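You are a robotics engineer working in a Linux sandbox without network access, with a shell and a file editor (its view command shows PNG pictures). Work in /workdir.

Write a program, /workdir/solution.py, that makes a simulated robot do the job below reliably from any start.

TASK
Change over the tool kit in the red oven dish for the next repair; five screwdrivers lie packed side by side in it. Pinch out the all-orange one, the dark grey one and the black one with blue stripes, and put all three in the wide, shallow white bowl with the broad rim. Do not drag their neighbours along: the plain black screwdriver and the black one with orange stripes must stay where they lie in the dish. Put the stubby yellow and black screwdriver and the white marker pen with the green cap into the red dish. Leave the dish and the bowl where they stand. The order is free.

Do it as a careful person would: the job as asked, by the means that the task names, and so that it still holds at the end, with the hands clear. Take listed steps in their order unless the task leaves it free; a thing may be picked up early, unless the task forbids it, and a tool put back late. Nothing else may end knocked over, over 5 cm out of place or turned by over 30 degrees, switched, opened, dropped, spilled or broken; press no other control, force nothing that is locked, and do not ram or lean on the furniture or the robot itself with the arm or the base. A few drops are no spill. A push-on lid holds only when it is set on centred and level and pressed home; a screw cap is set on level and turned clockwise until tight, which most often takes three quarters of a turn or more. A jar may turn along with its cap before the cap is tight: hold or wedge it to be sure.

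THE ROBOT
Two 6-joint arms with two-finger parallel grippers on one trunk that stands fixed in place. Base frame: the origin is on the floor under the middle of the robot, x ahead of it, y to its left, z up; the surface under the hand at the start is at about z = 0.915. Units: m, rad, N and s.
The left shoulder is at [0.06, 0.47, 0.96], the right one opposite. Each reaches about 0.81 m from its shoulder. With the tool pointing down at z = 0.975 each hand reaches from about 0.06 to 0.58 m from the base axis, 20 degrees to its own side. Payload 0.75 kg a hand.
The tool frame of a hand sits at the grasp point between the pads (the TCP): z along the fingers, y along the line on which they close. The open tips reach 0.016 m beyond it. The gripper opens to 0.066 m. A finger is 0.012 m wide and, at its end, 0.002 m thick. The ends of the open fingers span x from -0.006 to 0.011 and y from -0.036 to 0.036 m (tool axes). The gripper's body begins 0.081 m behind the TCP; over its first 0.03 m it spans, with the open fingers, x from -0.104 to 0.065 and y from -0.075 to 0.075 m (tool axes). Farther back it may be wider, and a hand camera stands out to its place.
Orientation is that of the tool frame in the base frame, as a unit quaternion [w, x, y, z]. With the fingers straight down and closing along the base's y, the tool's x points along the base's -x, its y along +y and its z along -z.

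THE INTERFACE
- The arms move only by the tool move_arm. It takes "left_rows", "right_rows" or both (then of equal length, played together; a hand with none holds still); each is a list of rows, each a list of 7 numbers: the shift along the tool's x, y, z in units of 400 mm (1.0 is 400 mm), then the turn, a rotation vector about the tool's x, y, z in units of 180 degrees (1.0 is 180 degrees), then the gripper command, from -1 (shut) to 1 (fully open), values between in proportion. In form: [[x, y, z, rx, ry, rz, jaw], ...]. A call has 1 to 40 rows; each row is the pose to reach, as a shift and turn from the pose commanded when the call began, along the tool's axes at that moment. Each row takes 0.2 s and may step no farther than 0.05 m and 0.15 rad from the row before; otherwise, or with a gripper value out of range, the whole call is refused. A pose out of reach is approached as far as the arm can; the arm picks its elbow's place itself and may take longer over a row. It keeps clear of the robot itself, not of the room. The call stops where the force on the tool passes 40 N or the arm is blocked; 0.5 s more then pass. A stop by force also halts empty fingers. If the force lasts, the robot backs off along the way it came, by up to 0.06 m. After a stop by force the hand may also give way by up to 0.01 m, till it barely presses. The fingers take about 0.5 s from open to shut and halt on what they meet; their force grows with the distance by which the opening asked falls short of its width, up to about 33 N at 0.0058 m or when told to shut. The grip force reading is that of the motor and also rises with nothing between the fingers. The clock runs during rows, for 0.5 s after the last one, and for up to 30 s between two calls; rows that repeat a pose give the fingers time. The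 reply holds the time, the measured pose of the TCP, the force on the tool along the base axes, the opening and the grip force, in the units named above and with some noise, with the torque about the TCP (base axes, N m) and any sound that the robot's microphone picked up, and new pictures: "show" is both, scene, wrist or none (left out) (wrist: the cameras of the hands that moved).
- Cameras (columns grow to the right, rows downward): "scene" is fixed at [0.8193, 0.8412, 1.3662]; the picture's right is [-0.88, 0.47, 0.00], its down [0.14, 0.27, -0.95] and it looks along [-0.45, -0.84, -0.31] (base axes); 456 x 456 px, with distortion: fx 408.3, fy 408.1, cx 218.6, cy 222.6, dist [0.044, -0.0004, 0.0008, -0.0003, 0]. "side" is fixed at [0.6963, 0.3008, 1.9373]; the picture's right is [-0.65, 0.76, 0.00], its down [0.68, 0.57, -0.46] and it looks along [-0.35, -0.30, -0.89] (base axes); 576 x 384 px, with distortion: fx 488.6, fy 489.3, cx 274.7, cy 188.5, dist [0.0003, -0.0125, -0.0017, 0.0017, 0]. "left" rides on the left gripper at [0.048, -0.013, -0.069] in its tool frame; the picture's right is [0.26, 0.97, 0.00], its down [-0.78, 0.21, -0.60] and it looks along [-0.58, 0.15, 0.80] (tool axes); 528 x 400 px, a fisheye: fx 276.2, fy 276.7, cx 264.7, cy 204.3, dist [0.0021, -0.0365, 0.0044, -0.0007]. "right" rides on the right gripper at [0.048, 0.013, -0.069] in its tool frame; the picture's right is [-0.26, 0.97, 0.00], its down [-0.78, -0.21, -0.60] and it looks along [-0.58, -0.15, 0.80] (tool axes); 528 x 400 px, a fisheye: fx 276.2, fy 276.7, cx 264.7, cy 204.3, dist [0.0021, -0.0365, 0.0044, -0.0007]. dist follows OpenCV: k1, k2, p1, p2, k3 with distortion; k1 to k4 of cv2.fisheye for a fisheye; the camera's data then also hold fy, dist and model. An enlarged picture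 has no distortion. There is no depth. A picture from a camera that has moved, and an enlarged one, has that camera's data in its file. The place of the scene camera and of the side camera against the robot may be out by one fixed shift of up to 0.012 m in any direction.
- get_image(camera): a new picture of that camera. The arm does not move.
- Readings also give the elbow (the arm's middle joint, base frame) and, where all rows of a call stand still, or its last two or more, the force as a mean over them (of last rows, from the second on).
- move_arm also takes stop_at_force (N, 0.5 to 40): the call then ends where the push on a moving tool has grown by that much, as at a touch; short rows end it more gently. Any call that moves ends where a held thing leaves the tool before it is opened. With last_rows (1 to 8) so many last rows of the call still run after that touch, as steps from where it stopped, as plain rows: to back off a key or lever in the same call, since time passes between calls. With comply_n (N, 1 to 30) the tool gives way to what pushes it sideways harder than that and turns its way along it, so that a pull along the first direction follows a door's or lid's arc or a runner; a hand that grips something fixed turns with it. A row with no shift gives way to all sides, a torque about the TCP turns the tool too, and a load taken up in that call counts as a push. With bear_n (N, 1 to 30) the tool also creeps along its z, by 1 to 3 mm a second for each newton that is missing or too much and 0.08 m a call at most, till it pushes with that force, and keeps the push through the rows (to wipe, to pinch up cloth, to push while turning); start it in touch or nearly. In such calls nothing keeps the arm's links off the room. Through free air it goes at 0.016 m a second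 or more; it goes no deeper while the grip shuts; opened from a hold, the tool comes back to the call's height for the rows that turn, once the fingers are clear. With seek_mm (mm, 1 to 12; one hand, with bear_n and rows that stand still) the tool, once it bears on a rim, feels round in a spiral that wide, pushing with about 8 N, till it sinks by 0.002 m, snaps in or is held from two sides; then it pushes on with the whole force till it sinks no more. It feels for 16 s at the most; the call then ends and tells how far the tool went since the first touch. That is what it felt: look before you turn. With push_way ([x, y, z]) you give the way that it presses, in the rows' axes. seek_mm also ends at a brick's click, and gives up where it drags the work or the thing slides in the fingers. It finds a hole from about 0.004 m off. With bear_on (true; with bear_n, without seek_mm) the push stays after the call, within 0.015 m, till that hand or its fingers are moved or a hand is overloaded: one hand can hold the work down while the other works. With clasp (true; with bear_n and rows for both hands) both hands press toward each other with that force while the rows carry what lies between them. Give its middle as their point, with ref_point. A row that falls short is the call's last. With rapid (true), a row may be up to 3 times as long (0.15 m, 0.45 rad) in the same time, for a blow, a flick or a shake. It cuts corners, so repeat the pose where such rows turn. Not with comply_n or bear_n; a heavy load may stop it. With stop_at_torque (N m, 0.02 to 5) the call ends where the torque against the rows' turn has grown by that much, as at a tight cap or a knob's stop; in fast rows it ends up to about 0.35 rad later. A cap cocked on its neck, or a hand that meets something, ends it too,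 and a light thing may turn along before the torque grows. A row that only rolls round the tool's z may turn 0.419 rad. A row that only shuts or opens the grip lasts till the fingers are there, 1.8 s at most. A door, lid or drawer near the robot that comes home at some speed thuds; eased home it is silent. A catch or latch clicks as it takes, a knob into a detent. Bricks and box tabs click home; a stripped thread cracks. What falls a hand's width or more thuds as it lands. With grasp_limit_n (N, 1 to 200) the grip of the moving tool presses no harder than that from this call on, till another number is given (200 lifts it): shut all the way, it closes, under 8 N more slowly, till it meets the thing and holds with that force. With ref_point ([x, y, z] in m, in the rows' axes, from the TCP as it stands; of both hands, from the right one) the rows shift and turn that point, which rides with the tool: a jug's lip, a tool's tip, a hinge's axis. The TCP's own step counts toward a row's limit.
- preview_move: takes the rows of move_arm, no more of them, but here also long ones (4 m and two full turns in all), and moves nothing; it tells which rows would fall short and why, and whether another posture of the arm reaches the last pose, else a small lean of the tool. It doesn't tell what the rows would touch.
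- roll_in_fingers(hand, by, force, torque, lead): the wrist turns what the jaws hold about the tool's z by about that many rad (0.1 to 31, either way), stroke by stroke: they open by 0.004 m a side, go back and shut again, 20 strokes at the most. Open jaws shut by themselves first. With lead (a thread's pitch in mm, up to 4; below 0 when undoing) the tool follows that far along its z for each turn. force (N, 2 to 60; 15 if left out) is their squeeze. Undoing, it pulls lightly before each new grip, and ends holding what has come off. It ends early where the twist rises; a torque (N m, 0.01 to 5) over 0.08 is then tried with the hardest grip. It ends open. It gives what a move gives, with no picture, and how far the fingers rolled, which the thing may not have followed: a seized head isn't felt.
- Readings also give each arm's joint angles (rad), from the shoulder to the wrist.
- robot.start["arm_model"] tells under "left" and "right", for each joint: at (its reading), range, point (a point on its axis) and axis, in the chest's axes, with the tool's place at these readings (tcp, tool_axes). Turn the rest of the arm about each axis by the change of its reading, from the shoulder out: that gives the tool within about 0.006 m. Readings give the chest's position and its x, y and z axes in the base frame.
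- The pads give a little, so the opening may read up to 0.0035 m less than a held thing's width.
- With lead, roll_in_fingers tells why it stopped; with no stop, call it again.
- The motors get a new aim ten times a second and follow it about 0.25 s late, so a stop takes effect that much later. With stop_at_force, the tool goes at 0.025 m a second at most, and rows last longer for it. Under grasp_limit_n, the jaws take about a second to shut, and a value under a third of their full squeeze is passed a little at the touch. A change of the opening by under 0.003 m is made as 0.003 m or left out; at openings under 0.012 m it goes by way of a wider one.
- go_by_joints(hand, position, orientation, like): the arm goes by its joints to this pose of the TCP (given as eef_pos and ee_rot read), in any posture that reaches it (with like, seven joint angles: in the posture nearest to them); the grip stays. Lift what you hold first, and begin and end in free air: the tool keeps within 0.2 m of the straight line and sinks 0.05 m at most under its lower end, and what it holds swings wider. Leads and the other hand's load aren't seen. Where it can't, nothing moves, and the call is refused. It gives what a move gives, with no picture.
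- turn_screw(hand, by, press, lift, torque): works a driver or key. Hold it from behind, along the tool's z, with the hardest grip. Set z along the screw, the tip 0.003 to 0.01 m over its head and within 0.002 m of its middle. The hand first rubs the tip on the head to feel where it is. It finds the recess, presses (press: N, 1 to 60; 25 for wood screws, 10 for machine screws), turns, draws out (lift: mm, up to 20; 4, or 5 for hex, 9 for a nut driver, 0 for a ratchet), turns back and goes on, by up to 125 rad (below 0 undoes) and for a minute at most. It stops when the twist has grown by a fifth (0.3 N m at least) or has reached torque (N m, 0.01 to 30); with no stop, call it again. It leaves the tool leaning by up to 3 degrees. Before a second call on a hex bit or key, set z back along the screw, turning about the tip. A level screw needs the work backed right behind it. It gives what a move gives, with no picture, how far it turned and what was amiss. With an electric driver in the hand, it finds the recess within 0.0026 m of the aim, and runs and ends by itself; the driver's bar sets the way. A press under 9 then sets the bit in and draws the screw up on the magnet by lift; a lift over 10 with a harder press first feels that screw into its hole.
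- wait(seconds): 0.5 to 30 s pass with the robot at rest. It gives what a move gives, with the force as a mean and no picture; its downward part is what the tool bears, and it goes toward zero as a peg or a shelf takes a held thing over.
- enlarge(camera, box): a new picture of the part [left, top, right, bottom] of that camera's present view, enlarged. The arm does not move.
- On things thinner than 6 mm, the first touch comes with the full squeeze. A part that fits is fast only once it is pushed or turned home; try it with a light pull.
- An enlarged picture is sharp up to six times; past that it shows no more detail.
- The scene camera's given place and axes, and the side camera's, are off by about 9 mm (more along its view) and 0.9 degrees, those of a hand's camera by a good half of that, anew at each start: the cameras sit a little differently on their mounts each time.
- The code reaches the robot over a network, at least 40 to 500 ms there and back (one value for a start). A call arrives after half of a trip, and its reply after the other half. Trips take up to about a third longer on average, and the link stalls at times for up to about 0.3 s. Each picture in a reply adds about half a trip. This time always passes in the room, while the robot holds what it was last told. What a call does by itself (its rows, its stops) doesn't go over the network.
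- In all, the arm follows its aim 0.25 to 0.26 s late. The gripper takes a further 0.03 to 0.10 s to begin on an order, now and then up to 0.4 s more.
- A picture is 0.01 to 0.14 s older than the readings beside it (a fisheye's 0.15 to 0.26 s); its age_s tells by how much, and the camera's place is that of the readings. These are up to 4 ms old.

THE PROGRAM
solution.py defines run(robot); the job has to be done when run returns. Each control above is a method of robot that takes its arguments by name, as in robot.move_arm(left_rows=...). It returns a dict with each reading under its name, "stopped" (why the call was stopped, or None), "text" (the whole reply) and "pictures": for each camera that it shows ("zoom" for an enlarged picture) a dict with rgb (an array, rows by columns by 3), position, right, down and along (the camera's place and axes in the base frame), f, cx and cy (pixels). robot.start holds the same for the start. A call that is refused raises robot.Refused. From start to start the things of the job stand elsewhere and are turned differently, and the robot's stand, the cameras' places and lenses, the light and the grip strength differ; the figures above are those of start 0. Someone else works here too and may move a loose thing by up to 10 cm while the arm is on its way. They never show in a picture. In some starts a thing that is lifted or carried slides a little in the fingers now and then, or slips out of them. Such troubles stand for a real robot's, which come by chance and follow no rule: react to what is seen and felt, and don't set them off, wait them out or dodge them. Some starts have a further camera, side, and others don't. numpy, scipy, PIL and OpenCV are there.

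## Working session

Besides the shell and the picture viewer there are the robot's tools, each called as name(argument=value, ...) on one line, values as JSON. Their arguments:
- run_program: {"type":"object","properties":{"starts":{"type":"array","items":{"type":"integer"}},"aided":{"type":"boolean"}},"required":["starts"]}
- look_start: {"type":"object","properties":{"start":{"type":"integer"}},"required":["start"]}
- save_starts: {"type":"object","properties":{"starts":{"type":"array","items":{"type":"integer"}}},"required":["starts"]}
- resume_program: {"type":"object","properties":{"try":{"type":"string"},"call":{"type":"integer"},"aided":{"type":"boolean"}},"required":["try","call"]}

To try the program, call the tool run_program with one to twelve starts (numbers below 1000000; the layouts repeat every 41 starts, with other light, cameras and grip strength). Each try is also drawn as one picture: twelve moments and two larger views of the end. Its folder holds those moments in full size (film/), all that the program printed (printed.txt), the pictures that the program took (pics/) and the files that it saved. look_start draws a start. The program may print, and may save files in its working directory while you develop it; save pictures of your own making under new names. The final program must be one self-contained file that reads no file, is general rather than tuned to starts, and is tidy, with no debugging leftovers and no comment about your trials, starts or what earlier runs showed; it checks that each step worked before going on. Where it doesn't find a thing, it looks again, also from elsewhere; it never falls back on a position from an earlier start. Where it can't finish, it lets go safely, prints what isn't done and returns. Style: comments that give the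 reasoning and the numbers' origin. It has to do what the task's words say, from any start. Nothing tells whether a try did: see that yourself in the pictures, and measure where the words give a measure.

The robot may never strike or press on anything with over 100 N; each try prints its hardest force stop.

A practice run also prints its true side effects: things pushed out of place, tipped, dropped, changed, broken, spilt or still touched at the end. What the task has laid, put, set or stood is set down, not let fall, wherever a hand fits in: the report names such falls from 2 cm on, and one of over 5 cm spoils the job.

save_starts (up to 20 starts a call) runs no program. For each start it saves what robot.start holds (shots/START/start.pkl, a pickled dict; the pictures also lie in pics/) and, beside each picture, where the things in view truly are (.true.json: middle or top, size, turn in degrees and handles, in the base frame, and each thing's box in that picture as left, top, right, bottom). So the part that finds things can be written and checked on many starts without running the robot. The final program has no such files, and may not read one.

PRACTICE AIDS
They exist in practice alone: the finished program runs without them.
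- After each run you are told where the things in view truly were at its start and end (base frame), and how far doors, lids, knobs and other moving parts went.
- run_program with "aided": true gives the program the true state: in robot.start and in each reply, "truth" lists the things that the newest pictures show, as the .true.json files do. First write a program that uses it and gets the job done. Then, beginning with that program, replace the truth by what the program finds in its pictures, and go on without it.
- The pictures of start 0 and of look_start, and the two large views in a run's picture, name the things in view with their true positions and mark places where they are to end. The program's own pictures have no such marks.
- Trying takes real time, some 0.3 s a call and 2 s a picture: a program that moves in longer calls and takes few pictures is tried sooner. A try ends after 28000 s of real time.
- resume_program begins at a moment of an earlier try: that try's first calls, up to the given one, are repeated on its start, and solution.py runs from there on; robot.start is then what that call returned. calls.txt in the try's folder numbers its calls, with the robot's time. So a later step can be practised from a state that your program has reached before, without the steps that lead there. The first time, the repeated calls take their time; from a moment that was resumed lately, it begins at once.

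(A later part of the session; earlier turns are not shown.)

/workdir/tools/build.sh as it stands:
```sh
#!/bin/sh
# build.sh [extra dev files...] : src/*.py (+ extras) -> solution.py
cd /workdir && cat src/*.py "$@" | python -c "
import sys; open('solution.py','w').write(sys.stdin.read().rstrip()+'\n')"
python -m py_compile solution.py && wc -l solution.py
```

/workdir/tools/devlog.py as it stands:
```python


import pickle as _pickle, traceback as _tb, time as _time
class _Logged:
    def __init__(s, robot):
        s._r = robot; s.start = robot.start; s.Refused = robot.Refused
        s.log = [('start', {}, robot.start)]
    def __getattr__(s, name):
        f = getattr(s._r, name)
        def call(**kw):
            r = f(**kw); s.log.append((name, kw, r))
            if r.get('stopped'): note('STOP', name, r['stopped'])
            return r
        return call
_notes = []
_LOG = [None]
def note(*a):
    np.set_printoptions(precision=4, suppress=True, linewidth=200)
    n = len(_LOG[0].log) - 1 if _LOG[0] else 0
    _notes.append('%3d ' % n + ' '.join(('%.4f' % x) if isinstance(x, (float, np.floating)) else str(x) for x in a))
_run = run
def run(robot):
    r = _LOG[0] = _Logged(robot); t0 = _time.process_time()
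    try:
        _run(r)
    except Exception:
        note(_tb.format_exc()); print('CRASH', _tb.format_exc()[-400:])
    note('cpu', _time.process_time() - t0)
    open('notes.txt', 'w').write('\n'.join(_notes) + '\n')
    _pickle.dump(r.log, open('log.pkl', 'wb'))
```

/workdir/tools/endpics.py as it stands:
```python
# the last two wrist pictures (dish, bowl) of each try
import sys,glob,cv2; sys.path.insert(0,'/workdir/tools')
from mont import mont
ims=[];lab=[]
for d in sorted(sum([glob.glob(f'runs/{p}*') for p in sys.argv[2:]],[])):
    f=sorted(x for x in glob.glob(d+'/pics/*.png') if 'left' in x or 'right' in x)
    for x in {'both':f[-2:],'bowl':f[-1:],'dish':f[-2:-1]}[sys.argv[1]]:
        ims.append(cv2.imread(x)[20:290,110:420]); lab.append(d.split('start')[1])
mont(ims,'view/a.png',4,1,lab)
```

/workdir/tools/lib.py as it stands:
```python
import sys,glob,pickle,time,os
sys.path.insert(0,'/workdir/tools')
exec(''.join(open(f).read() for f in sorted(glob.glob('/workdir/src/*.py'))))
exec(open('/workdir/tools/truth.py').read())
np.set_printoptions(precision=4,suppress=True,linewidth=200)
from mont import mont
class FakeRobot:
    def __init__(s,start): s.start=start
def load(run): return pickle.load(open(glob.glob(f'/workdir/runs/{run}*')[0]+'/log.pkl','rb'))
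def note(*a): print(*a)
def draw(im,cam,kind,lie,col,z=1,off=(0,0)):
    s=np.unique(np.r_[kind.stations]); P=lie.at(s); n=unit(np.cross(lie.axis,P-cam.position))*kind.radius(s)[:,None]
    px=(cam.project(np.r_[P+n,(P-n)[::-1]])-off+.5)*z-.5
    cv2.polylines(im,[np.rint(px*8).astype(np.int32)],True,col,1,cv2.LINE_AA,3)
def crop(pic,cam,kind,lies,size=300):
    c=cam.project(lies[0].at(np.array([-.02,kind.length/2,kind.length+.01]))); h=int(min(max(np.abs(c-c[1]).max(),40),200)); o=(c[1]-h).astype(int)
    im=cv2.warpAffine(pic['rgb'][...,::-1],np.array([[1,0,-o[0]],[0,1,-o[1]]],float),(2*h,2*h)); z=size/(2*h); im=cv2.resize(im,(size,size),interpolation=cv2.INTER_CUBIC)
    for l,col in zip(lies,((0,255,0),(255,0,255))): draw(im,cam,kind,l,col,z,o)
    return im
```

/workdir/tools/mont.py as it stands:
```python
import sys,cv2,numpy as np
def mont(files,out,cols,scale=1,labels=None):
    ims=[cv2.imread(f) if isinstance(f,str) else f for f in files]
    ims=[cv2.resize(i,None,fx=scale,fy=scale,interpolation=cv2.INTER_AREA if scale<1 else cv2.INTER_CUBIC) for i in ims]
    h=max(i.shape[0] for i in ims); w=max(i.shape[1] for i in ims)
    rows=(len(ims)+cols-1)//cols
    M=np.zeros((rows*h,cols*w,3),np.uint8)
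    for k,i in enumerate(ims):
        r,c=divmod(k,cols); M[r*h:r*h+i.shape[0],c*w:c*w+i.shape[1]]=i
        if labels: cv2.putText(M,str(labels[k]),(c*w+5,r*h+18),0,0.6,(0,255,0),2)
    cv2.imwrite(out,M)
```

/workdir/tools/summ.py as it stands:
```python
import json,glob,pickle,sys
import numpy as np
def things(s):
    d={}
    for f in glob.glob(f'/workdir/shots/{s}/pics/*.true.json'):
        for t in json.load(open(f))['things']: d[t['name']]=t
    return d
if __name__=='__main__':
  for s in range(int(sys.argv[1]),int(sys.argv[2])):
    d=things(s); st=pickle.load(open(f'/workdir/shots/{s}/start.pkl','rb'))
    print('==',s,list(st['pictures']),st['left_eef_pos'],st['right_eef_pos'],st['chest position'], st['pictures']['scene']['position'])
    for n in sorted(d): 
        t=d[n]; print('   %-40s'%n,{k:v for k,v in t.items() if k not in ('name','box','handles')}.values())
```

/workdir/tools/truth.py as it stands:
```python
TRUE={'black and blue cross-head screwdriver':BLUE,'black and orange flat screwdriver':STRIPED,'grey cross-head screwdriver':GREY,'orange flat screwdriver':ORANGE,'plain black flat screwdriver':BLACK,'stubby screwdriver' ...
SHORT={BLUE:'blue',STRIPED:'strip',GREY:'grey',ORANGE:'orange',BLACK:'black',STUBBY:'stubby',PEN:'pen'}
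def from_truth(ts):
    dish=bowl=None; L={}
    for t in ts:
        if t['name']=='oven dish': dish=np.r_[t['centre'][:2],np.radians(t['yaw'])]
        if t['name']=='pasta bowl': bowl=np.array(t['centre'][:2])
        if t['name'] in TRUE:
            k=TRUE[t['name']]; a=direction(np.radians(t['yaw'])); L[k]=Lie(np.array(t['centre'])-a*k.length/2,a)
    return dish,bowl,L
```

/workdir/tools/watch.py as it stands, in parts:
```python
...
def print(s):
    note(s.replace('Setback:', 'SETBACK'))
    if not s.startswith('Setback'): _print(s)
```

```bash
cd /workdir && cat > tools/plan_all.sh <<'EE'
(python tools/plan_test.py $(seq 0 20) > /tmp/p1.txt & python tools/plan_test.py $(seq 21 40) > /tmp/p2.txt; wait); cat /tmp/p1.txt /tmp/p2.txt > /tmp/p.txt; grep -c . /tmp/p.txt; grep NONE /tmp/p.txt; python - <<'E'
import re,numpy as np
R=[]
for l in open('/tmp/p.txt'):
    m=re.match(r'(\d+) (\w+)\s+(\w) g ([\d.]+).*\| r ([\d.]+).*sink ([-\d.]+)',l)
    if m: R.append((int(m[1]),m[2],float(m[4]),float(m[5]),float(m[6])))
for k in ('blue','grey','orange','stubby','pen'):
    r=[x for x in R if x[1]==k]
    print(k,'g',np.percentile([x[2] for x in r],[50,90,100]).round(1),max(r,key=lambda x:x[2])[0],'r',np.percentile([x[3] for x in r],[50,90,100]).round(1),max(r,key=lambda x:x[3])[0],'sink',max(x[4] for x in r))
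E
EE
sed -i 's/a.joints(g.position,g.axes)/a.posture_for(g.position,g.axes)/' tools/plan_test.py; bash tools/plan_all.sh; grep "^13 \|^26 " /tmp/p.txt | cut -c1-170
```

```text
205
blue g [1.7 1.7 6.7] 26 r [12.9 18.3 23.5] 26 sink 0.018
grey g [ 0.4  0.4 15.9] 11 r [11.2 19.7 25.6] 26 sink 0.023
orange g [4.8 6.3 6.3] 9 r [18.3 23.6 26.2] 13 sink 0.024
stubby g [ 2.2  9.2 21.4] 37 r [1.  1.  1.3] 16 sink 0.003
pen g [1.6 2.7 6.7] 37 r [1.2 4.8 7. ] 33 sink 0.008
13 blue   r g 1.7 st 0.122 ax [-0.94 -0.34] op 0.025 lean 23 b 1.03| r 16.1 lean 35 b 0.62 head -120 slope 0 com [-0.017 -0.01   0.964] mid 0.051 sink 0.017 t 1.5
13 grey   r g 0.4 st 0.117 ax [-0.94 -0.34] op 0.025 lean 20 b 1.16| r 16.6 lean 34 b 0.65 head -109 slope 1 com [-0.038  0.013  0.961] mid 0.047 sink 0.002 t 1.7
13 orange r g 1.9 st 0.113 ax [-0.94 -0.34] op 0.025 lean 20 b 1.32| r 26.2 lean 36 b 0.67 head 180 slope -2 com [ 0.008 -0.04   0.972] mid 0.041 sink 0.007 t 2.2
13 stubby r g 9.7 st 0.014 ax [0.94 0.34] op 0.044 lean 26 b 0.70| r 1.0 lean 20 b 1.41 head 89 slope 0 com [-0.025 -0.05   0.937] mid 0.046 sink 0.002 t 0.6
13 pen    l g 1.6 st 0.060 ax [0.91 0.42] op 0.037 lean 24 b 1.01| r 3.1 lean 24 b 0.85 head -75 slope 0 com [-0.013  0.05   0.932] mid 0.054 sink 0.002 t 1.1
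26 blue   l g 6.7 st 0.121 ax [-0.97 -0.26] op 0.017 lean 33 b 0.64| r 23.5 lean 34 b 0.42 head -170 slope -1 com [-0.02   0.017  0.968] mid 0.054 sink 0.018 t 1.6
26 grey   l g 7.1 st 0.117 ax [-0.94 -0.34] op 0.017 lean 26 b 0.61| r 25.6 lean 37 b 0.37 head 180 slope -2 com [-0.02  -0.02   0.969] mid 0.049 sink 0.023 t 2.0
26 orange l g 4.9 st 0.107 ax [-0.94 -0.34] op 0.025 lean 20 b 0.55| r 12.7 lean 38 b 0.66 head -170 slope -3 com [-0.009  0.039  0.97 ] mid 0.045 sink 0.002 t 1.8
26 stubby r g 8.6 st 0.077 ax [-0.97 -0.26] op 0.017 lean 28 b 0.76| r 1.0 lean 15 b 1.06 head -89 slope 0 com [-0.025 -0.05   0.937] mid 0.066 sink 0.002 t 0.6
26 pen    l g 1.1 st 0.064 ax [1. 0.] op 0.037 lean 0 b 1.77| r 1.0 lean 0 b 1.27 head -89 slope 0 com [-0.025  0.05   0.932] mid 0.058 sink 0.002 t 0.7
```

```bash
cd /workdir && python - <<'E'
import pickle
from collections import defaultdict
R=pickle.load(open('/tmp/R6.pkl','rb')); D=defaultdict(list)
for x in R:
    if x[5]: D[x[0],x[2],x[3]].append(x[1])
for k,v in D.items(): print(*k,v)
E
tools/build.sh tools/truth.py tools/watch.py tools/devlog.py
```

```text
019_start212 pen top [113]
019_start223 blue bowl [65, 80]
019_start223 orange bowl [72]
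019_start224 blue bowl [68, 71, 75, 83, 91, 93, 95, 98, 101, 103, 105, 108, 110]
019_start228 pen top [102, 109]
020_start229 orange bowl [80, 83, 93, 95, 97, 105, 108, 111, 119, 128, 130]
1867 solution.py
```

run_program(starts=[229,233,231,236,237,238,239,240,241,243,244,245], aided=true)

```text
start 229: the program ran to its end; ended at 223 s after 117 calls; force stops 0; side effects: none; picture: runs/021_start229/film.png
truly, at the start (base frame, m): grey cross-head screwdriver middle [0.382, -0.02, 0.936], turned -90.0 degrees; pasta bowl middle [0.62, -0.03, 0.937], turned -90.0 degrees; black and blue cross-head screwdriver middle [0.45, -0.03, 0.937], turned -90.0 degrees; orange flat screwdriver middle [0.347, -0.015, 0.935], turned -90.0 degrees; stubby screwdriver middle [0.658, -0.196, 0.931], turned 27.0 degrees; oven dish middle [0.38, -0.03, 0.945], turned -90.0 degrees; marker pen middle [0.295, 0.272, 0.924], turned 130.0 degrees; plain black flat screwdriver middle [0.312, -0.02, 0.936], turned -90.0 degrees; black and orange flat screwdriver middle [0.416, -0.028, 0.935], turned -90.0 degrees; multimeter dial middle [0.579, 0.27, 0.95], turned to -60.0 degrees (shut -60.0, open 60.0); red probe middle [0.589, 0.195, 0.921], turned -180.0 degrees; multimeter middle [0.6, 0.27, 0.93], turned -90.0 degrees
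truly, at the end (base frame, m): grey cross-head screwdriver middle [0.58, -0.049, 0.951], turned -127.0 degrees; pasta bowl middle [0.622, -0.031, 0.937], turned -93.0 degrees; black and blue cross-head screwdriver middle [0.6, -0.076, 0.953], turned -126.0 degrees; orange flat screwdriver middle [0.63, -0.082, 0.952], turned -126.0 degrees; stubby screwdriver middle [0.367, -0.079, 0.935], turned 40.0 degrees; oven dish middle [0.38, -0.03, 0.945], turned -90.0 degrees; marker pen middle [0.356, 0.016, 0.93], turned -90.0 degrees; multimeter dial middle [0.579, 0.27, 0.95], turned to -60.0 degrees (shut -60.0, open 60.0); long cross-head screwdriver middle [0.528, 0.613, 0.928], turned -87.0 degrees; multimeter middle [0.6, 0.27, 0.93], turned -90.0 degrees; probe thermometer middle [0.575, 0.605, 0.923], turned -90.0 degrees
truly, parts that move: multimeter dial turns from -60 (shut) to 60 (open) degrees: -60 at the start, -60 to -60 on the way, -60 at the end

start 233: the program ran to its end; ended at 264 s after 125 calls; force stops 0; side effects: none; picture: runs/021_start233/film.png
truly, at the start (base frame, m): grey cross-head screwdriver middle [0.382, -0.12, 0.936], turned -90.0 degrees; pasta bowl middle [0.677, -0.149, 0.937], turned 91.0 degrees; black and blue cross-head screwdriver middle [0.45, -0.13, 0.937], turned -90.0 degrees; orange flat screwdriver middle [0.347, -0.115, 0.935], turned -90.0 degrees; stubby screwdriver middle [0.642, -0.336, 0.931], turned -99.0 degrees; oven dish middle [0.38, -0.13, 0.945], turned -90.0 degrees; marker pen middle [0.287, 0.122, 0.924], turned -139.0 degrees; plain black flat screwdriver middle [0.312, -0.12, 0.936], turned -90.0 degrees; black and orange flat screwdriver middle [0.416, -0.128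, 0.935], turned -90.0 degrees; long cross-head screwdriver middle [0.528, 0.513, 0.928], turned -87.0 degrees; probe thermometer middle [0.575, 0.505, 0.923], turned -90.0 degrees; black probe middle [0.589, 0.245, 0.921], turned 180.0 degrees; teaspoon middle [0.56, 0.72, 0.922], turned -2.0 degrees; centre right drawer middle [0.437, -0.291, 0.752], slid to 0.0 (shut 0.0, open 0.42)
truly, at the end (base frame, m): grey cross-head screwdriver middle [0.631, -0.17, 0.952], turned 175.0 degrees; pasta bowl middle [0.674, -0.148, 0.937], turned 93.0 degrees; black and blue cross-head screwdriver middle [0.622, -0.138, 0.954], turned 175.0 degrees; orange flat screwdriver middle [0.641, -0.11, 0.95], turned 175.0 degrees; stubby screwdriver middle [0.347, -0.19, 0.935], turned 93.0 degrees; oven dish middle [0.38, -0.13, 0.945], turned -90.0 degrees; marker pen middle [0.351, -0.08, 0.93], turned -75.0 degrees; long cross-head screwdriver middle [0.528, 0.513, 0.928], turned -87.0 degrees; probe thermometer middle [0.575, 0.505, 0.923], turned -90.0 degrees; plain black flat screwdriver middle [0.302, -0.12, 0.934], turned -90.0 degrees; black and orange flat screwdriver middle [0.409, -0.128, 0.933], turned -90.0 degrees; black probe middle [0.589, 0.245, 0.921], turned 180.0 degrees; teaspoon middle [0.56, 0.72, 0.922], turned -2.0 degrees
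truly, parts that move: centre right drawer slides from 0 (shut) to 420 (open) mm: 0 at the start, 0 to 0 on the way, 0 at the end; multimeter dial turns from -60 (shut) to 60 (open) degrees: -60 at the start, -60 to -60 on the way, -60 at the end

start 231: the program ran to its end; ended at 300 s after 158 calls; force stops 0; side effects: none; picture: runs/021_start231/film.png
truly, at the start (base frame, m): grey cross-head screwdriver middle [0.382, 0.08, 0.936], turned -90.0 degrees; pasta bowl middle [0.685, 0.071, 0.937], turned 4.0 degrees; black and blue cross-head screwdriver middle [0.45, 0.07, 0.937], turned -90.0 degrees; orange flat screwdriver middle [0.347, 0.085, 0.935], turned -90.0 degrees; stubby screwdriver middle [0.615, -0.138, 0.931], turned 144.0 degrees; oven dish middle [0.38, 0.07, 0.945], turned -90.0 degrees; marker pen middle [0.393, 0.405, 0.924], turned 165.0 degrees; plain black flat screwdriver middle [0.312, 0.08, 0.936], turned -90.0 degrees; black and orange flat screwdriver middle [0.416, 0.072, 0.935], turned -90.0 degrees; beach towel middle [0.393, -0.698, 0.878], its own corners [[0.208, -0.113, 0.871], [0.209, -1.04, 0.552], [0.548, -1.206, 0.836], [0.865, -0.353, 0.918]], 70% lying open; multimeter dial middle [0.579, 0.37, 0.95], turned to -60.0 degrees (shut -60.0, open 60.0); red probe middle [0.589, 0.295, 0.921], turned -180.0 degrees; multimeter middle [0.6, 0.37, 0.93], turned -90.0 degrees
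truly, at the end (base frame, m): grey cross-head screwdriver middle [0.634, 0.094, 0.953], turned -177.0 degrees; pasta bowl middle [0.683, 0.067, 0.937], turned -2.0 degrees; black and blue cross-head screwdriver middle [0.623, 0.06, 0.955], turned -177.0 degrees; orange flat screwdriver middle [0.7, 0.12, 0.962], turned 134.0 degrees; stubby screwdriver middle [0.365, -0.01, 0.935], turned -90.0 degrees; oven dish middle [0.38, 0.07, 0.945], turned -90.0 degrees; marker pen middle [0.352, 0.123, 0.93], turned -105.0 degrees; multimeter dial middle [0.579, 0.37, 0.95], turned to -60.0 degrees (shut -60.0, open 60.0); plain black flat screwdriver middle [0.304, 0.08, 0.934], turned -90.0 degrees; multimeter middle [0.6, 0.37, 0.93], turned -90.0 degrees; black probe middle [0.589, 0.445, 0.921], turned 180.0 degrees; black and orange flat screwdriver middle [0.409, 0.072, 0.933], turned -90.0 degrees; red probe middle [0.589, 0.295, 0.921], turned -180.0 degrees; beach towel middle [0.393, -0.698, 0.878], its own corners [[0.208, -0.113, 0.871], [0.209, -1.04, 0.552], [0.548, -1.206, 0.836], [0.865, -0.353, 0.918]], 70% lying open
truly, parts that move: multimeter dial turns from -60 (shut) to 60 (open) degrees: -60 at the start, -60 to -60 on the way, -60 at the end

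start 236: the program ran to its end; ended at 243 s after 128 calls; force stops 0; side effects: none; picture: runs/021_start236/film.png
truly, at the start (base frame, m): grey cross-head screwdriver middle [0.382, -0.02, 0.936], turned -90.0 degrees; pasta bowl middle [0.62, -0.03, 0.937], turned -90.0 degrees; black and blue cross-head screwdriver middle [0.45, -0.03, 0.937], turned -90.0 degrees; orange flat screwdriver middle [0.347, -0.015, 0.935], turned -90.0 degrees; stubby screwdriver middle [0.67, -0.206, 0.931], turned -51.0 degrees; oven dish middle [0.38, -0.03, 0.945], turned -90.0 degrees; marker pen middle [0.337, 0.357, 0.924], turned 63.0 degrees; plain black flat screwdriver middle [0.312, -0.02, 0.936], turned -90.0 degrees; black and orange flat screwdriver middle [0.416, -0.028, 0.935], turned -90.0 degrees; multimeter dial middle [0.579, 0.27, 0.95], turned to -60.0 degrees (shut -60.0, open 60.0); red probe middle [0.589, 0.195, 0.921], turned -180.0 degrees; multimeter middle [0.6, 0.27, 0.93], turned -90.0 degrees; beach towel middle [0.393, -0.798, 0.878], its own corners [[0.208, -0.213, 0.871], [0.209, -1.14, 0.552], [0.548, -1.306, 0.836], [0.865, -0.453, 0.918]], 70% lying open
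truly, at the end (base frame, m): grey cross-head screwdriver middle [0.586, -0.065, 0.952], turned -111.0 degrees; pasta bowl middle [0.62, -0.032, 0.937], turned -92.0 degrees; black and blue cross-head screwdriver middle [0.612, -0.082, 0.954], turned -110.0 degrees; orange flat screwdriver middle [0.564, -0.051, 0.957], turned -112.0 degrees; stubby screwdriver middle [0.367, -0.09, 0.935], turned -105.0 degrees; oven dish middle [0.38, -0.03, 0.945], turned -90.0 degrees; marker pen middle [0.366, 0.046, 0.93], turned 120.0 degrees; multimeter dial middle [0.579, 0.27, 0.95], turned to -60.0 degrees (shut -60.0, open 60.0); black probe middle [0.589, 0.345, 0.921], turned 180.0 degrees; long cross-head screwdriver middle [0.528, 0.613, 0.928], turned -87.0 degrees; multimeter middle [0.6, 0.27, 0.93], turned -90.0 degrees; probe thermometer middle [0.575, 0.605, 0.923], turned -90.0 degrees
truly, parts that move: multimeter dial turns from -60 (shut) to 60 (open) degrees: -60 at the start, -60 to -60 on the way, -60 at the end; centre left drawer slides from 0 (shut) to 420 (open) mm: 0 at the start, 0 to 0 on the way, 0 at the end

start 237: the program ran to its end; ended at 339 s after 136 calls; force stops 0; side effects: none; picture: runs/021_start237/film.png
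truly, at the start (base frame, m): grey cross-head screwdriver middle [0.382, -0.12, 0.936], turned -90.0 degrees; pasta bowl middle [0.73, -0.143, 0.937], turned -84.0 degrees; black and blue cross-head screwdriver middle [0.45, -0.13, 0.937], turned -90.0 degrees; orange flat screwdriver middle [0.347, -0.115, 0.935], turned -90.0 degrees; stubby screwdriver middle [0.701, -0.315, 0.931], turned -28.0 degrees; oven dish middle [0.38, -0.13, 0.945], turned -90.0 degrees; marker pen middle [0.404, 0.236, 0.924], turned -63.0 degrees; plain black flat screwdriver middle [0.312, -0.12, 0.936], turned -90.0 degrees; black and orange flat screwdriver middle [0.416, -0.128, 0.935], turned -90.0 degrees; long cross-head screwdriver middle [0.528, 0.513, 0.928], turned -87.0 degrees; probe thermometer middle [0.575, 0.505, 0.923], turned -90.0 degrees; teaspoon middle [0.56, 0.72, 0.922], turned -2.0 degrees; black probe middle [0.589, 0.245, 0.921], turned 180.0 degrees
truly, at the end (base frame, m): grey cross-head screwdriver middle [0.684, -0.157, 0.952], turned 176.0 degrees; pasta bowl middle [0.729, -0.143, 0.937], turned -83.0 degrees; black and blue cross-head screwdriver middle [0.674, -0.125, 0.955], turned 176.0 degrees; orange flat screwdriver middle [0.701, -0.183, 0.955], turned 180.0 degrees; stubby screwdriver middle [0.374, -0.173, 0.935], turned 88.0 degrees; oven dish middle [0.38, -0.13, 0.945], turned -90.0 degrees; marker pen middle [0.369, -0.079, 0.931], turned -106.0 degrees; long cross-head screwdriver middle [0.528, 0.513, 0.928], turned -87.0 degrees; probe thermometer middle [0.575, 0.505, 0.923], turned -90.0 degrees; plain black flat screwdriver middle [0.321, -0.12, 0.934], turned -90.0 degrees; black probe middle [0.589, 0.245, 0.921], turned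 180.0 degrees; multimeter dial middle [0.579, 0.17, 0.95], turned to -60.0 degrees (shut -60.0, open 60.0); black and orange flat screwdriver middle [0.42, -0.128, 0.933], turned -89.0 degrees
truly, parts that move: multimeter dial turns from -60 (shut) to 60 (open) degrees: -60 at the start, -60 to -60 on the way, -60 at the end

start 238: the program ran to its end; ended at 285 s after 124 calls; force stops 0; side effects: none; picture: runs/021_start238/film.png
truly, at the start (base frame, m): grey cross-head screwdriver middle [0.432, -0.17, 0.936], turned -90.0 degrees; pasta bowl middle [0.706, -0.184, 0.937], turned -93.0 degrees; black and blue cross-head screwdriver middle [0.5, -0.18, 0.937], turned -90.0 degrees; orange flat screwdriver middle [0.397, -0.165, 0.935], turned -90.0 degrees; stubby screwdriver middle [0.634, -0.401, 0.931], turned 116.0 degrees; oven dish middle [0.43, -0.18, 0.945], turned -90.0 degrees; marker pen middle [0.402, 0.122, 0.924], turned -19.0 degrees; plain black flat screwdriver middle [0.362, -0.17, 0.936], turned -90.0 degrees; black and orange flat screwdriver middle [0.466, -0.178, 0.935], turned -90.0 degrees; long cross-head screwdriver middle [0.578, 0.463, 0.928], turned -87.0 degrees; probe thermometer middle [0.625, 0.455, 0.923], turned -90.0 degrees; outer right drawer middle [0.487, 0.505, 0.752], slid to 0.0 (shut 0.0, open 0.42)
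truly, at the end (base frame, m): grey cross-head screwdriver middle [0.669, -0.149, 0.952], turned 167.0 degrees; pasta bowl middle [0.705, -0.183, 0.937], turned -91.0 degrees; black and blue cross-head screwdriver middle [0.655, -0.176, 0.954], turned 168.0 degrees; orange flat screwdriver middle [0.661, -0.208, 0.95], turned 167.0 degrees; stubby screwdriver middle [0.406, -0.223, 0.935], turned 179.0 degrees; oven dish middle [0.43, -0.18, 0.945], turned -90.0 degrees; marker pen middle [0.389, -0.131, 0.93], turned -89.0 degrees; plain black flat screwdriver middle [0.352, -0.17, 0.934], turned -89.0 degrees; long cross-head screwdriver middle [0.578, 0.463, 0.928], turned -87.0 degrees; black and orange flat screwdriver middle [0.457, -0.177, 0.933], turned -90.0 degrees; probe thermometer middle [0.625, 0.455, 0.923], turned -90.0 degrees
truly, parts that move: outer right drawer slides from 0 (shut) to 420 (open) mm: 0 at the start, 0 to 0 on the way, 0 at the end; centre right drawer slides from 0 (shut) to 420 (open) mm: 0 at the start, 0 to 0 on the way, 0 at the end; multimeter dial turns from -60 (shut) to 60 (open) degrees: -60 at the start, -60 to -60 on the way, -60 at the end; centre left drawer slides from 0 (shut) to 420 (open) mm: 0 at the start, 0 to 0 on the way, 0 at the end

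start 239: the program ran to its end; ended at 284 s after 130 calls; force stops 0; side effects: none; picture: runs/021_start239/film.png
truly, at the start (base frame, m): grey cross-head screwdriver middle [0.432, -0.07, 0.936], turned -90.0 degrees; pasta bowl middle [0.697, -0.106, 0.937], turned 73.0 degrees; black and blue cross-head screwdriver middle [0.5, -0.08, 0.937], turned -90.0 degrees; orange flat screwdriver middle [0.397, -0.065, 0.935], turned -90.0 degrees; stubby screwdriver middle [0.604, -0.322, 0.931], turned -120.0 degrees; oven dish middle [0.43, -0.08, 0.945], turned -90.0 degrees; marker pen middle [0.47, 0.207, 0.924], turned 41.0 degrees; plain black flat screwdriver middle [0.362, -0.07, 0.936], turned -90.0 degrees; black and orange flat screwdriver middle [0.466, -0.078, 0.935], turned -90.0 degrees; long cross-head screwdriver middle [0.578, 0.563, 0.928], turned -87.0 degrees; probe thermometer middle [0.625, 0.555, 0.923], turned -90.0 degrees
truly, at the end (base frame, m): grey cross-head screwdriver middle [0.652, -0.123, 0.951], turned 177.0 degrees; pasta bowl middle [0.694, -0.106, 0.937], turned 76.0 degrees; black and blue cross-head screwdriver middle [0.644, -0.092, 0.954], turned 177.0 degrees; orange flat screwdriver middle [0.659, -0.151, 0.955], turned 180.0 degrees; stubby screwdriver middle [0.404, -0.142, 0.935], turned -60.0 degrees; oven dish middle [0.43, -0.08, 0.945], turned -90.0 degrees; marker pen middle [0.404, -0.03, 0.93], turned -90.0 degrees; long cross-head screwdriver middle [0.578, 0.563, 0.928], turned -87.0 degrees
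truly, parts that move: centre right drawer slides from 0 (shut) to 420 (open) mm: 0 at the start, 0 to 0 on the way, 0 at the end; multimeter dial turns from -60 (shut) to 60 (open) degrees: -60 at the start, -60 to -60 on the way, -60 at the end; centre left drawer slides from 0 (shut) to 420 (open) mm: 0 at the start, 0 to 0 on the way, 0 at the end

start 240: the program ran to its end; ended at 294 s after 126 calls; force stops 0; side effects: none; picture: runs/021_start240/film.png
truly, at the start (base frame, m): grey cross-head screwdriver middle [0.382, -0.02, 0.936], turned -90.0 degrees; pasta bowl middle [0.646, -0.032, 0.937], turned 92.0 degrees; black and blue cross-head screwdriver middle [0.45, -0.03, 0.937], turned -90.0 degrees; orange flat screwdriver middle [0.347, -0.015, 0.935], turned -90.0 degrees; stubby screwdriver middle [0.646, -0.242, 0.931], turned -71.0 degrees; oven dish middle [0.38, -0.03, 0.945], turned -90.0 degrees; marker pen middle [0.327, 0.256, 0.924], turned 140.0 degrees; plain black flat screwdriver middle [0.312, -0.02, 0.936], turned -90.0 degrees; black and orange flat screwdriver middle [0.416, -0.028, 0.935], turned -90.0 degrees; multimeter dial middle [0.579, 0.27, 0.95], turned to -60.0 degrees (shut -60.0, open 60.0); red probe middle [0.589, 0.195, 0.921], turned -180.0 degrees; multimeter middle [0.6, 0.27, 0.93], turned -90.0 degrees
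truly, at the end (base frame, m): grey cross-head screwdriver middle [0.601, -0.051, 0.952], turned 177.0 degrees; pasta bowl middle [0.644, -0.032, 0.937], turned 94.0 degrees; black and blue cross-head screwdriver middle [0.596, -0.02, 0.953], turned 176.0 degrees; orange flat screwdriver middle [0.615, -0.078, 0.956], turned -179.0 degrees; stubby screwdriver middle [0.354, -0.094, 0.935], turned -90.0 degrees; oven dish middle [0.38, -0.03, 0.945], turned -90.0 degrees; marker pen middle [0.354, 0.017, 0.943], turned -90.0 degrees; multimeter dial middle [0.579, 0.27, 0.95], turned to -60.0 degrees (shut -60.0, open 60.0); black probe middle [0.589, 0.345, 0.921], turned 180.0 degrees; multimeter middle [0.6, 0.27, 0.93], turned -90.0 degrees
truly, parts that move: multimeter dial turns from -60 (shut) to 60 (open) degrees: -60 at the start, -60 to -60 on the way, -60 at the end; centre right drawer slides from 0 (shut) to 420 (open) mm: 0 at the start, 0 to 0 on the way, 0 at the end; centre left drawer slides from 0 (shut) to 420 (open) mm: 0 at the start, 0 to 0 on the way, 0 at the end

start 241: the program ran to its end; ended at 304 s after 132 calls; force stops 0; side effects: none; picture: runs/021_start241/film.png
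truly, at the start (base frame, m): grey cross-head screwdriver middle [0.432, -0.07, 0.936], turned -90.0 degrees; pasta bowl middle [0.67, -0.08, 0.937], turned -90.0 degrees; black and blue cross-head screwdriver middle [0.5, -0.08, 0.937], turned -90.0 degrees; orange flat screwdriver middle [0.397, -0.065, 0.935], turned -90.0 degrees; stubby screwdriver middle [0.52, -0.323, 0.931], turned -165.0 degrees; oven dish middle [0.43, -0.08, 0.945], turned -90.0 degrees; marker pen middle [0.359, 0.202, 0.924], turned -111.0 degrees; plain black flat screwdriver middle [0.362, -0.07, 0.936], turned -90.0 degrees; black and orange flat screwdriver middle [0.466, -0.078, 0.935], turned -90.0 degrees; multimeter dial middle [0.629, 0.22, 0.95], turned to -60.0 degrees (shut -60.0, open 60.0)
truly, at the end (base frame, m): grey cross-head screwdriver middle [0.623, -0.108, 0.953], turned -117.0 degrees; pasta bowl middle [0.67, -0.082, 0.937], turned -92.0 degrees; black and blue cross-head screwdriver middle [0.646, -0.128, 0.954], turned -117.0 degrees; orange flat screwdriver middle [0.682, -0.121, 0.949], turned -118.0 degrees; stubby screwdriver middle [0.405, -0.137, 0.935], turned -121.0 degrees; oven dish middle [0.43, -0.08, 0.945], turned -90.0 degrees; marker pen middle [0.407, -0.012, 0.93], turned 105.0 degrees; long cross-head screwdriver middle [0.578, 0.563, 0.928], turned -87.0 degrees
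truly, parts that move: multimeter dial turns from -60 (shut) to 60 (open) degrees: -60 at the start, -60 to -60 on the way, -60 at the end; centre right drawer slides from 0 (shut) to 420 (open) mm: 0 at the start, 0 to 0 on the way, 0 at the end; centre left drawer slides from 0 (shut) to 420 (open) mm: 0 at the start, 0 to 0 on the way, 0 at the end

start 243: the program ran to its end; ended at 253 s after 126 calls; force stops 1, the hardest at 40 N; side effects: none; picture: runs/021_start243/film.png
truly, at the start (base frame, m): grey cross-head screwdriver middle [0.432, -0.07, 0.936], turned -90.0 degrees; pasta bowl middle [0.687, -0.078, 0.937], turned -86.0 degrees; black and blue cross-head screwdriver middle [0.5, -0.08, 0.937], turned -90.0 degrees; orange flat screwdriver middle [0.397, -0.065, 0.935], turned -90.0 degrees; stubby screwdriver middle [0.678, -0.305, 0.931], turned -127.0 degrees; oven dish middle [0.43, -0.08, 0.945], turned -90.0 degrees; marker pen middle [0.483, 0.299, 0.924], turned -56.0 degrees; plain black flat screwdriver middle [0.362, -0.07, 0.936], turned -90.0 degrees; black and orange flat screwdriver middle [0.466, -0.078, 0.935], turned -90.0 degrees; long cross-head screwdriver middle [0.578, 0.563, 0.928], turned -87.0 degrees; probe thermometer middle [0.625, 0.555, 0.923], turned -90.0 degrees
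truly, at the end (base frame, m): grey cross-head screwdriver middle [0.649, -0.112, 0.953], turned -113.0 degrees; pasta bowl middle [0.687, -0.078, 0.937], turned -86.0 degrees; black and blue cross-head screwdriver middle [0.674, -0.129, 0.954], turned -113.0 degrees; orange flat screwdriver middle [0.641, -0.07, 0.959], turned -124.0 degrees; stubby screwdriver middle [0.437, -0.163, 0.935], turned -90.0 degrees; oven dish middle [0.43, -0.08, 0.945], turned -90.0 degrees; marker pen middle [0.417, -0.026, 0.93], turned -90.0 degrees; long cross-head screwdriver middle [0.578, 0.563, 0.928], turned -87.0 degrees
truly, parts that move: centre right drawer slides from 0 (shut) to 420 (open) mm: 0 at the start, 0 to 0 on the way, 0 at the end; multimeter dial turns from -60 (shut) to 60 (open) degrees: -60 at the start, -60 to -60 on the way, -60 at the end; centre left drawer slides from 0 (shut) to 420 (open) mm: 0 at the start, 0 to 0 on the way, 0 at the end

start 244: the program ran to its end; ended at 241 s after 118 calls; force stops 0; side effects: none; picture: runs/021_start244/film.png
truly, at the start (base frame, m): grey cross-head screwdriver middle [0.382, -0.02, 0.936], turned -90.0 degrees; pasta bowl middle [0.672, -0.05, 0.937], turned 1.0 degrees; black and blue cross-head screwdriver middle [0.45, -0.03, 0.937], turned -90.0 degrees; orange flat screwdriver middle [0.347, -0.015, 0.935], turned -90.0 degrees; stubby screwdriver middle [0.481, -0.246, 0.931], turned 170.0 degrees; oven dish middle [0.38, -0.03, 0.945], turned -90.0 degrees; marker pen middle [0.301, 0.219, 0.924], turned 47.0 degrees; plain black flat screwdriver middle [0.312, -0.02, 0.936], turned -90.0 degrees; black and orange flat screwdriver middle [0.416, -0.028, 0.935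], turned -90.0 degrees; multimeter dial middle [0.579, 0.27, 0.95], turned to -60.0 degrees (shut -60.0, open 60.0); red probe middle [0.589, 0.195, 0.921], turned -180.0 degrees; multimeter middle [0.6, 0.27, 0.93], turned -90.0 degrees; centre right drawer middle [0.437, -0.191, 0.752], slid to 0.0 (shut 0.0, open 0.42)
truly, at the end (base frame, m): grey cross-head screwdriver middle [0.628, -0.078, 0.952], turned -179.0 degrees; pasta bowl middle [0.672, -0.05, 0.937], turned 1.0 degrees; black and blue cross-head screwdriver middle [0.619, -0.048, 0.954], turned -178.0 degrees; orange flat screwdriver middle [0.63, -0.016, 0.951], turned -177.0 degrees; stubby screwdriver middle [0.354, -0.095, 0.935], turned -61.0 degrees; oven dish middle [0.38, -0.03, 0.945], turned -90.0 degrees; marker pen middle [0.355, 0.022, 0.93], turned -90.0 degrees; multimeter dial middle [0.579, 0.27, 0.95], turned to -60.0 degrees (shut -60.0, open 60.0); black probe middle [0.589, 0.345, 0.921], turned 180.0 degrees; long cross-head screwdriver middle [0.528, 0.613, 0.928], turned -87.0 degrees; multimeter middle [0.6, 0.27, 0.93], turned -90.0 degrees; probe thermometer middle [0.575, 0.605, 0.923], turned -90.0 degrees
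truly, parts that move: multimeter dial turns from -60 (shut) to 60 (open) degrees: -60 at the start, -60 to -60 on the way, -60 at the end; centre right drawer slides from 0 (shut) to 420 (open) mm: 0 at the start, 0 to 0 on the way, 0 at the end

start 245: the program ran to its end; ended at 298 s after 138 calls; force stops 0; side effects: none; picture: runs/021_start245/film.png
truly, at the start (base frame, m): grey cross-head screwdriver middle [0.382, -0.02, 0.936], turned -90.0 degrees; pasta bowl middle [0.648, -0.038, 0.937], turned 101.0 degrees; black and blue cross-head screwdriver middle [0.45, -0.03, 0.937], turned -90.0 degrees; orange flat screwdriver middle [0.347, -0.015, 0.935], turned -90.0 degrees; stubby screwdriver middle [0.558, -0.24, 0.931], turned -126.0 degrees; oven dish middle [0.38, -0.03, 0.945], turned -90.0 degrees; marker pen middle [0.449, 0.349, 0.924], turned 84.0 degrees; plain black flat screwdriver middle [0.312, -0.02, 0.936], turned -90.0 degrees; black and orange flat screwdriver middle [0.416, -0.028, 0.935], turned -90.0 degrees; multimeter dial middle [0.579, 0.27, 0.95], turned to -60.0 degrees (shut -60.0, open 60.0); red probe middle [0.589, 0.195, 0.921], turned -180.0 degrees; multimeter middle [0.6, 0.27, 0.93], turned -90.0 degrees; black probe middle [0.589, 0.345, 0.921], turned 180.0 degrees
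truly, at the end (base frame, m): grey cross-head screwdriver middle [0.607, -0.074, 0.953], turned -170.0 degrees; pasta bowl middle [0.647, -0.038, 0.937], turned 102.0 degrees; black and blue cross-head screwdriver middle [0.592, -0.045, 0.954], turned -171.0 degrees; orange flat screwdriver middle [0.606, -0.011, 0.95], turned -175.0 degrees; stubby screwdriver middle [0.354, -0.089, 0.935], turned 0.0 degrees; oven dish middle [0.38, -0.03, 0.945], turned -90.0 degrees; marker pen middle [0.352, 0.017, 0.93], turned -90.0 degrees; multimeter dial middle [0.579, 0.27, 0.95], turned to -60.0 degrees (shut -60.0, open 60.0); black probe middle [0.589, 0.345, 0.921], turned 180.0 degrees; long cross-head screwdriver middle [0.528, 0.613, 0.928], turned -87.0 degrees; multimeter middle [0.6, 0.27, 0.93], turned -90.0 degrees; probe thermometer middle [0.575, 0.605, 0.923], turned -90.0 degrees
truly, parts that move: multimeter dial turns from -60 (shut) to 60 (open) degrees: -60 at the start, -60 to -60 on the way, -60 at the end
```

```bash
cd /workdir && python tools/rep.py 021 | cut -c1-330; cat runs/021*/printed.txt; python tools/endpics.py both 021
```

```text
021_start229 118 looks 25 <blue r3> <grey r1> <orange r9> 58:inhand 0.000 [21.8 -0. -10.1] 62:bowl[0 -2 3 0] 62:r[2 -2 5] 64:bowl[3 1 -4 -3] <stubby r8> <pen l1>
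021_start231 159 looks 37 <blue l10> 20:g[1 -1 11] 24:!fingers missed the black screwdriver with bl <blue l14> 43:r[-2 -1 -6] 44:bowl[-2 -2 2 -4] 45:bowl[0 -2 -2 -2] <grey l7> <orange l8> 88:r[-1 0 -7] <stubby r12> <pen l1> 129:!marker pen is not seen where it was. <pen l4>
021_start233 126 looks 27 <blue r3> 25:bowl[-3 1 0 2] <grey r1> <orange r1> <stubby r4> <pen r2>
021_start236 129 looks 31 <blue r6> <grey r1> <orange r3> 69:r[3 -1 6] <stubby r16> <pen l1>
021_start237 137 looks 31 <blue r3> <grey r4> <orange r4> <stubby r7> <pen l1> 104:!marker pen is not seen where it was. <pen l1>
021_start238 125 looks 27 <blue r5> <grey r1> <orange r1> <stubby r3> <pen l3>
021_start239 131 looks 27 <blue r5> 21:HELD[-8 -2 -3] <grey r1> 48:r[-2 0 -5] 49:bowl[-2 1 1 2] <orange r3> 72:r[1 -2 -6] <stubby r1> <pen l2> 108:g[2 0 8]
021_start240 127 looks 25 <blue r3> <grey r1> <orange r3> <stubby r12> <pen l1> 114:r[0 -2 8]
021_start241 133 looks 31 <blue r7> <grey r1> <orange r3> <stubby r0> 98:r[0 1 5] <pen l2>
021_start243 127 looks 29 <blue r6> <grey r1> <orange r1> 73:STOP move_arm stopped in row 2 (right hand): the force o <stubby r4> <pen l2>
021_start244 119 looks 25 <blue r5> <grey r1> <orange r20> 60:inhand 5.729 [10.7 -0. 6.5] <stubby r1> <pen l1>
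021_start245 139 looks 29 <blue r3> <grey r1> <orange r9> <stubby r0> <pen l1> 123:HELD[-9 2 -2]
```

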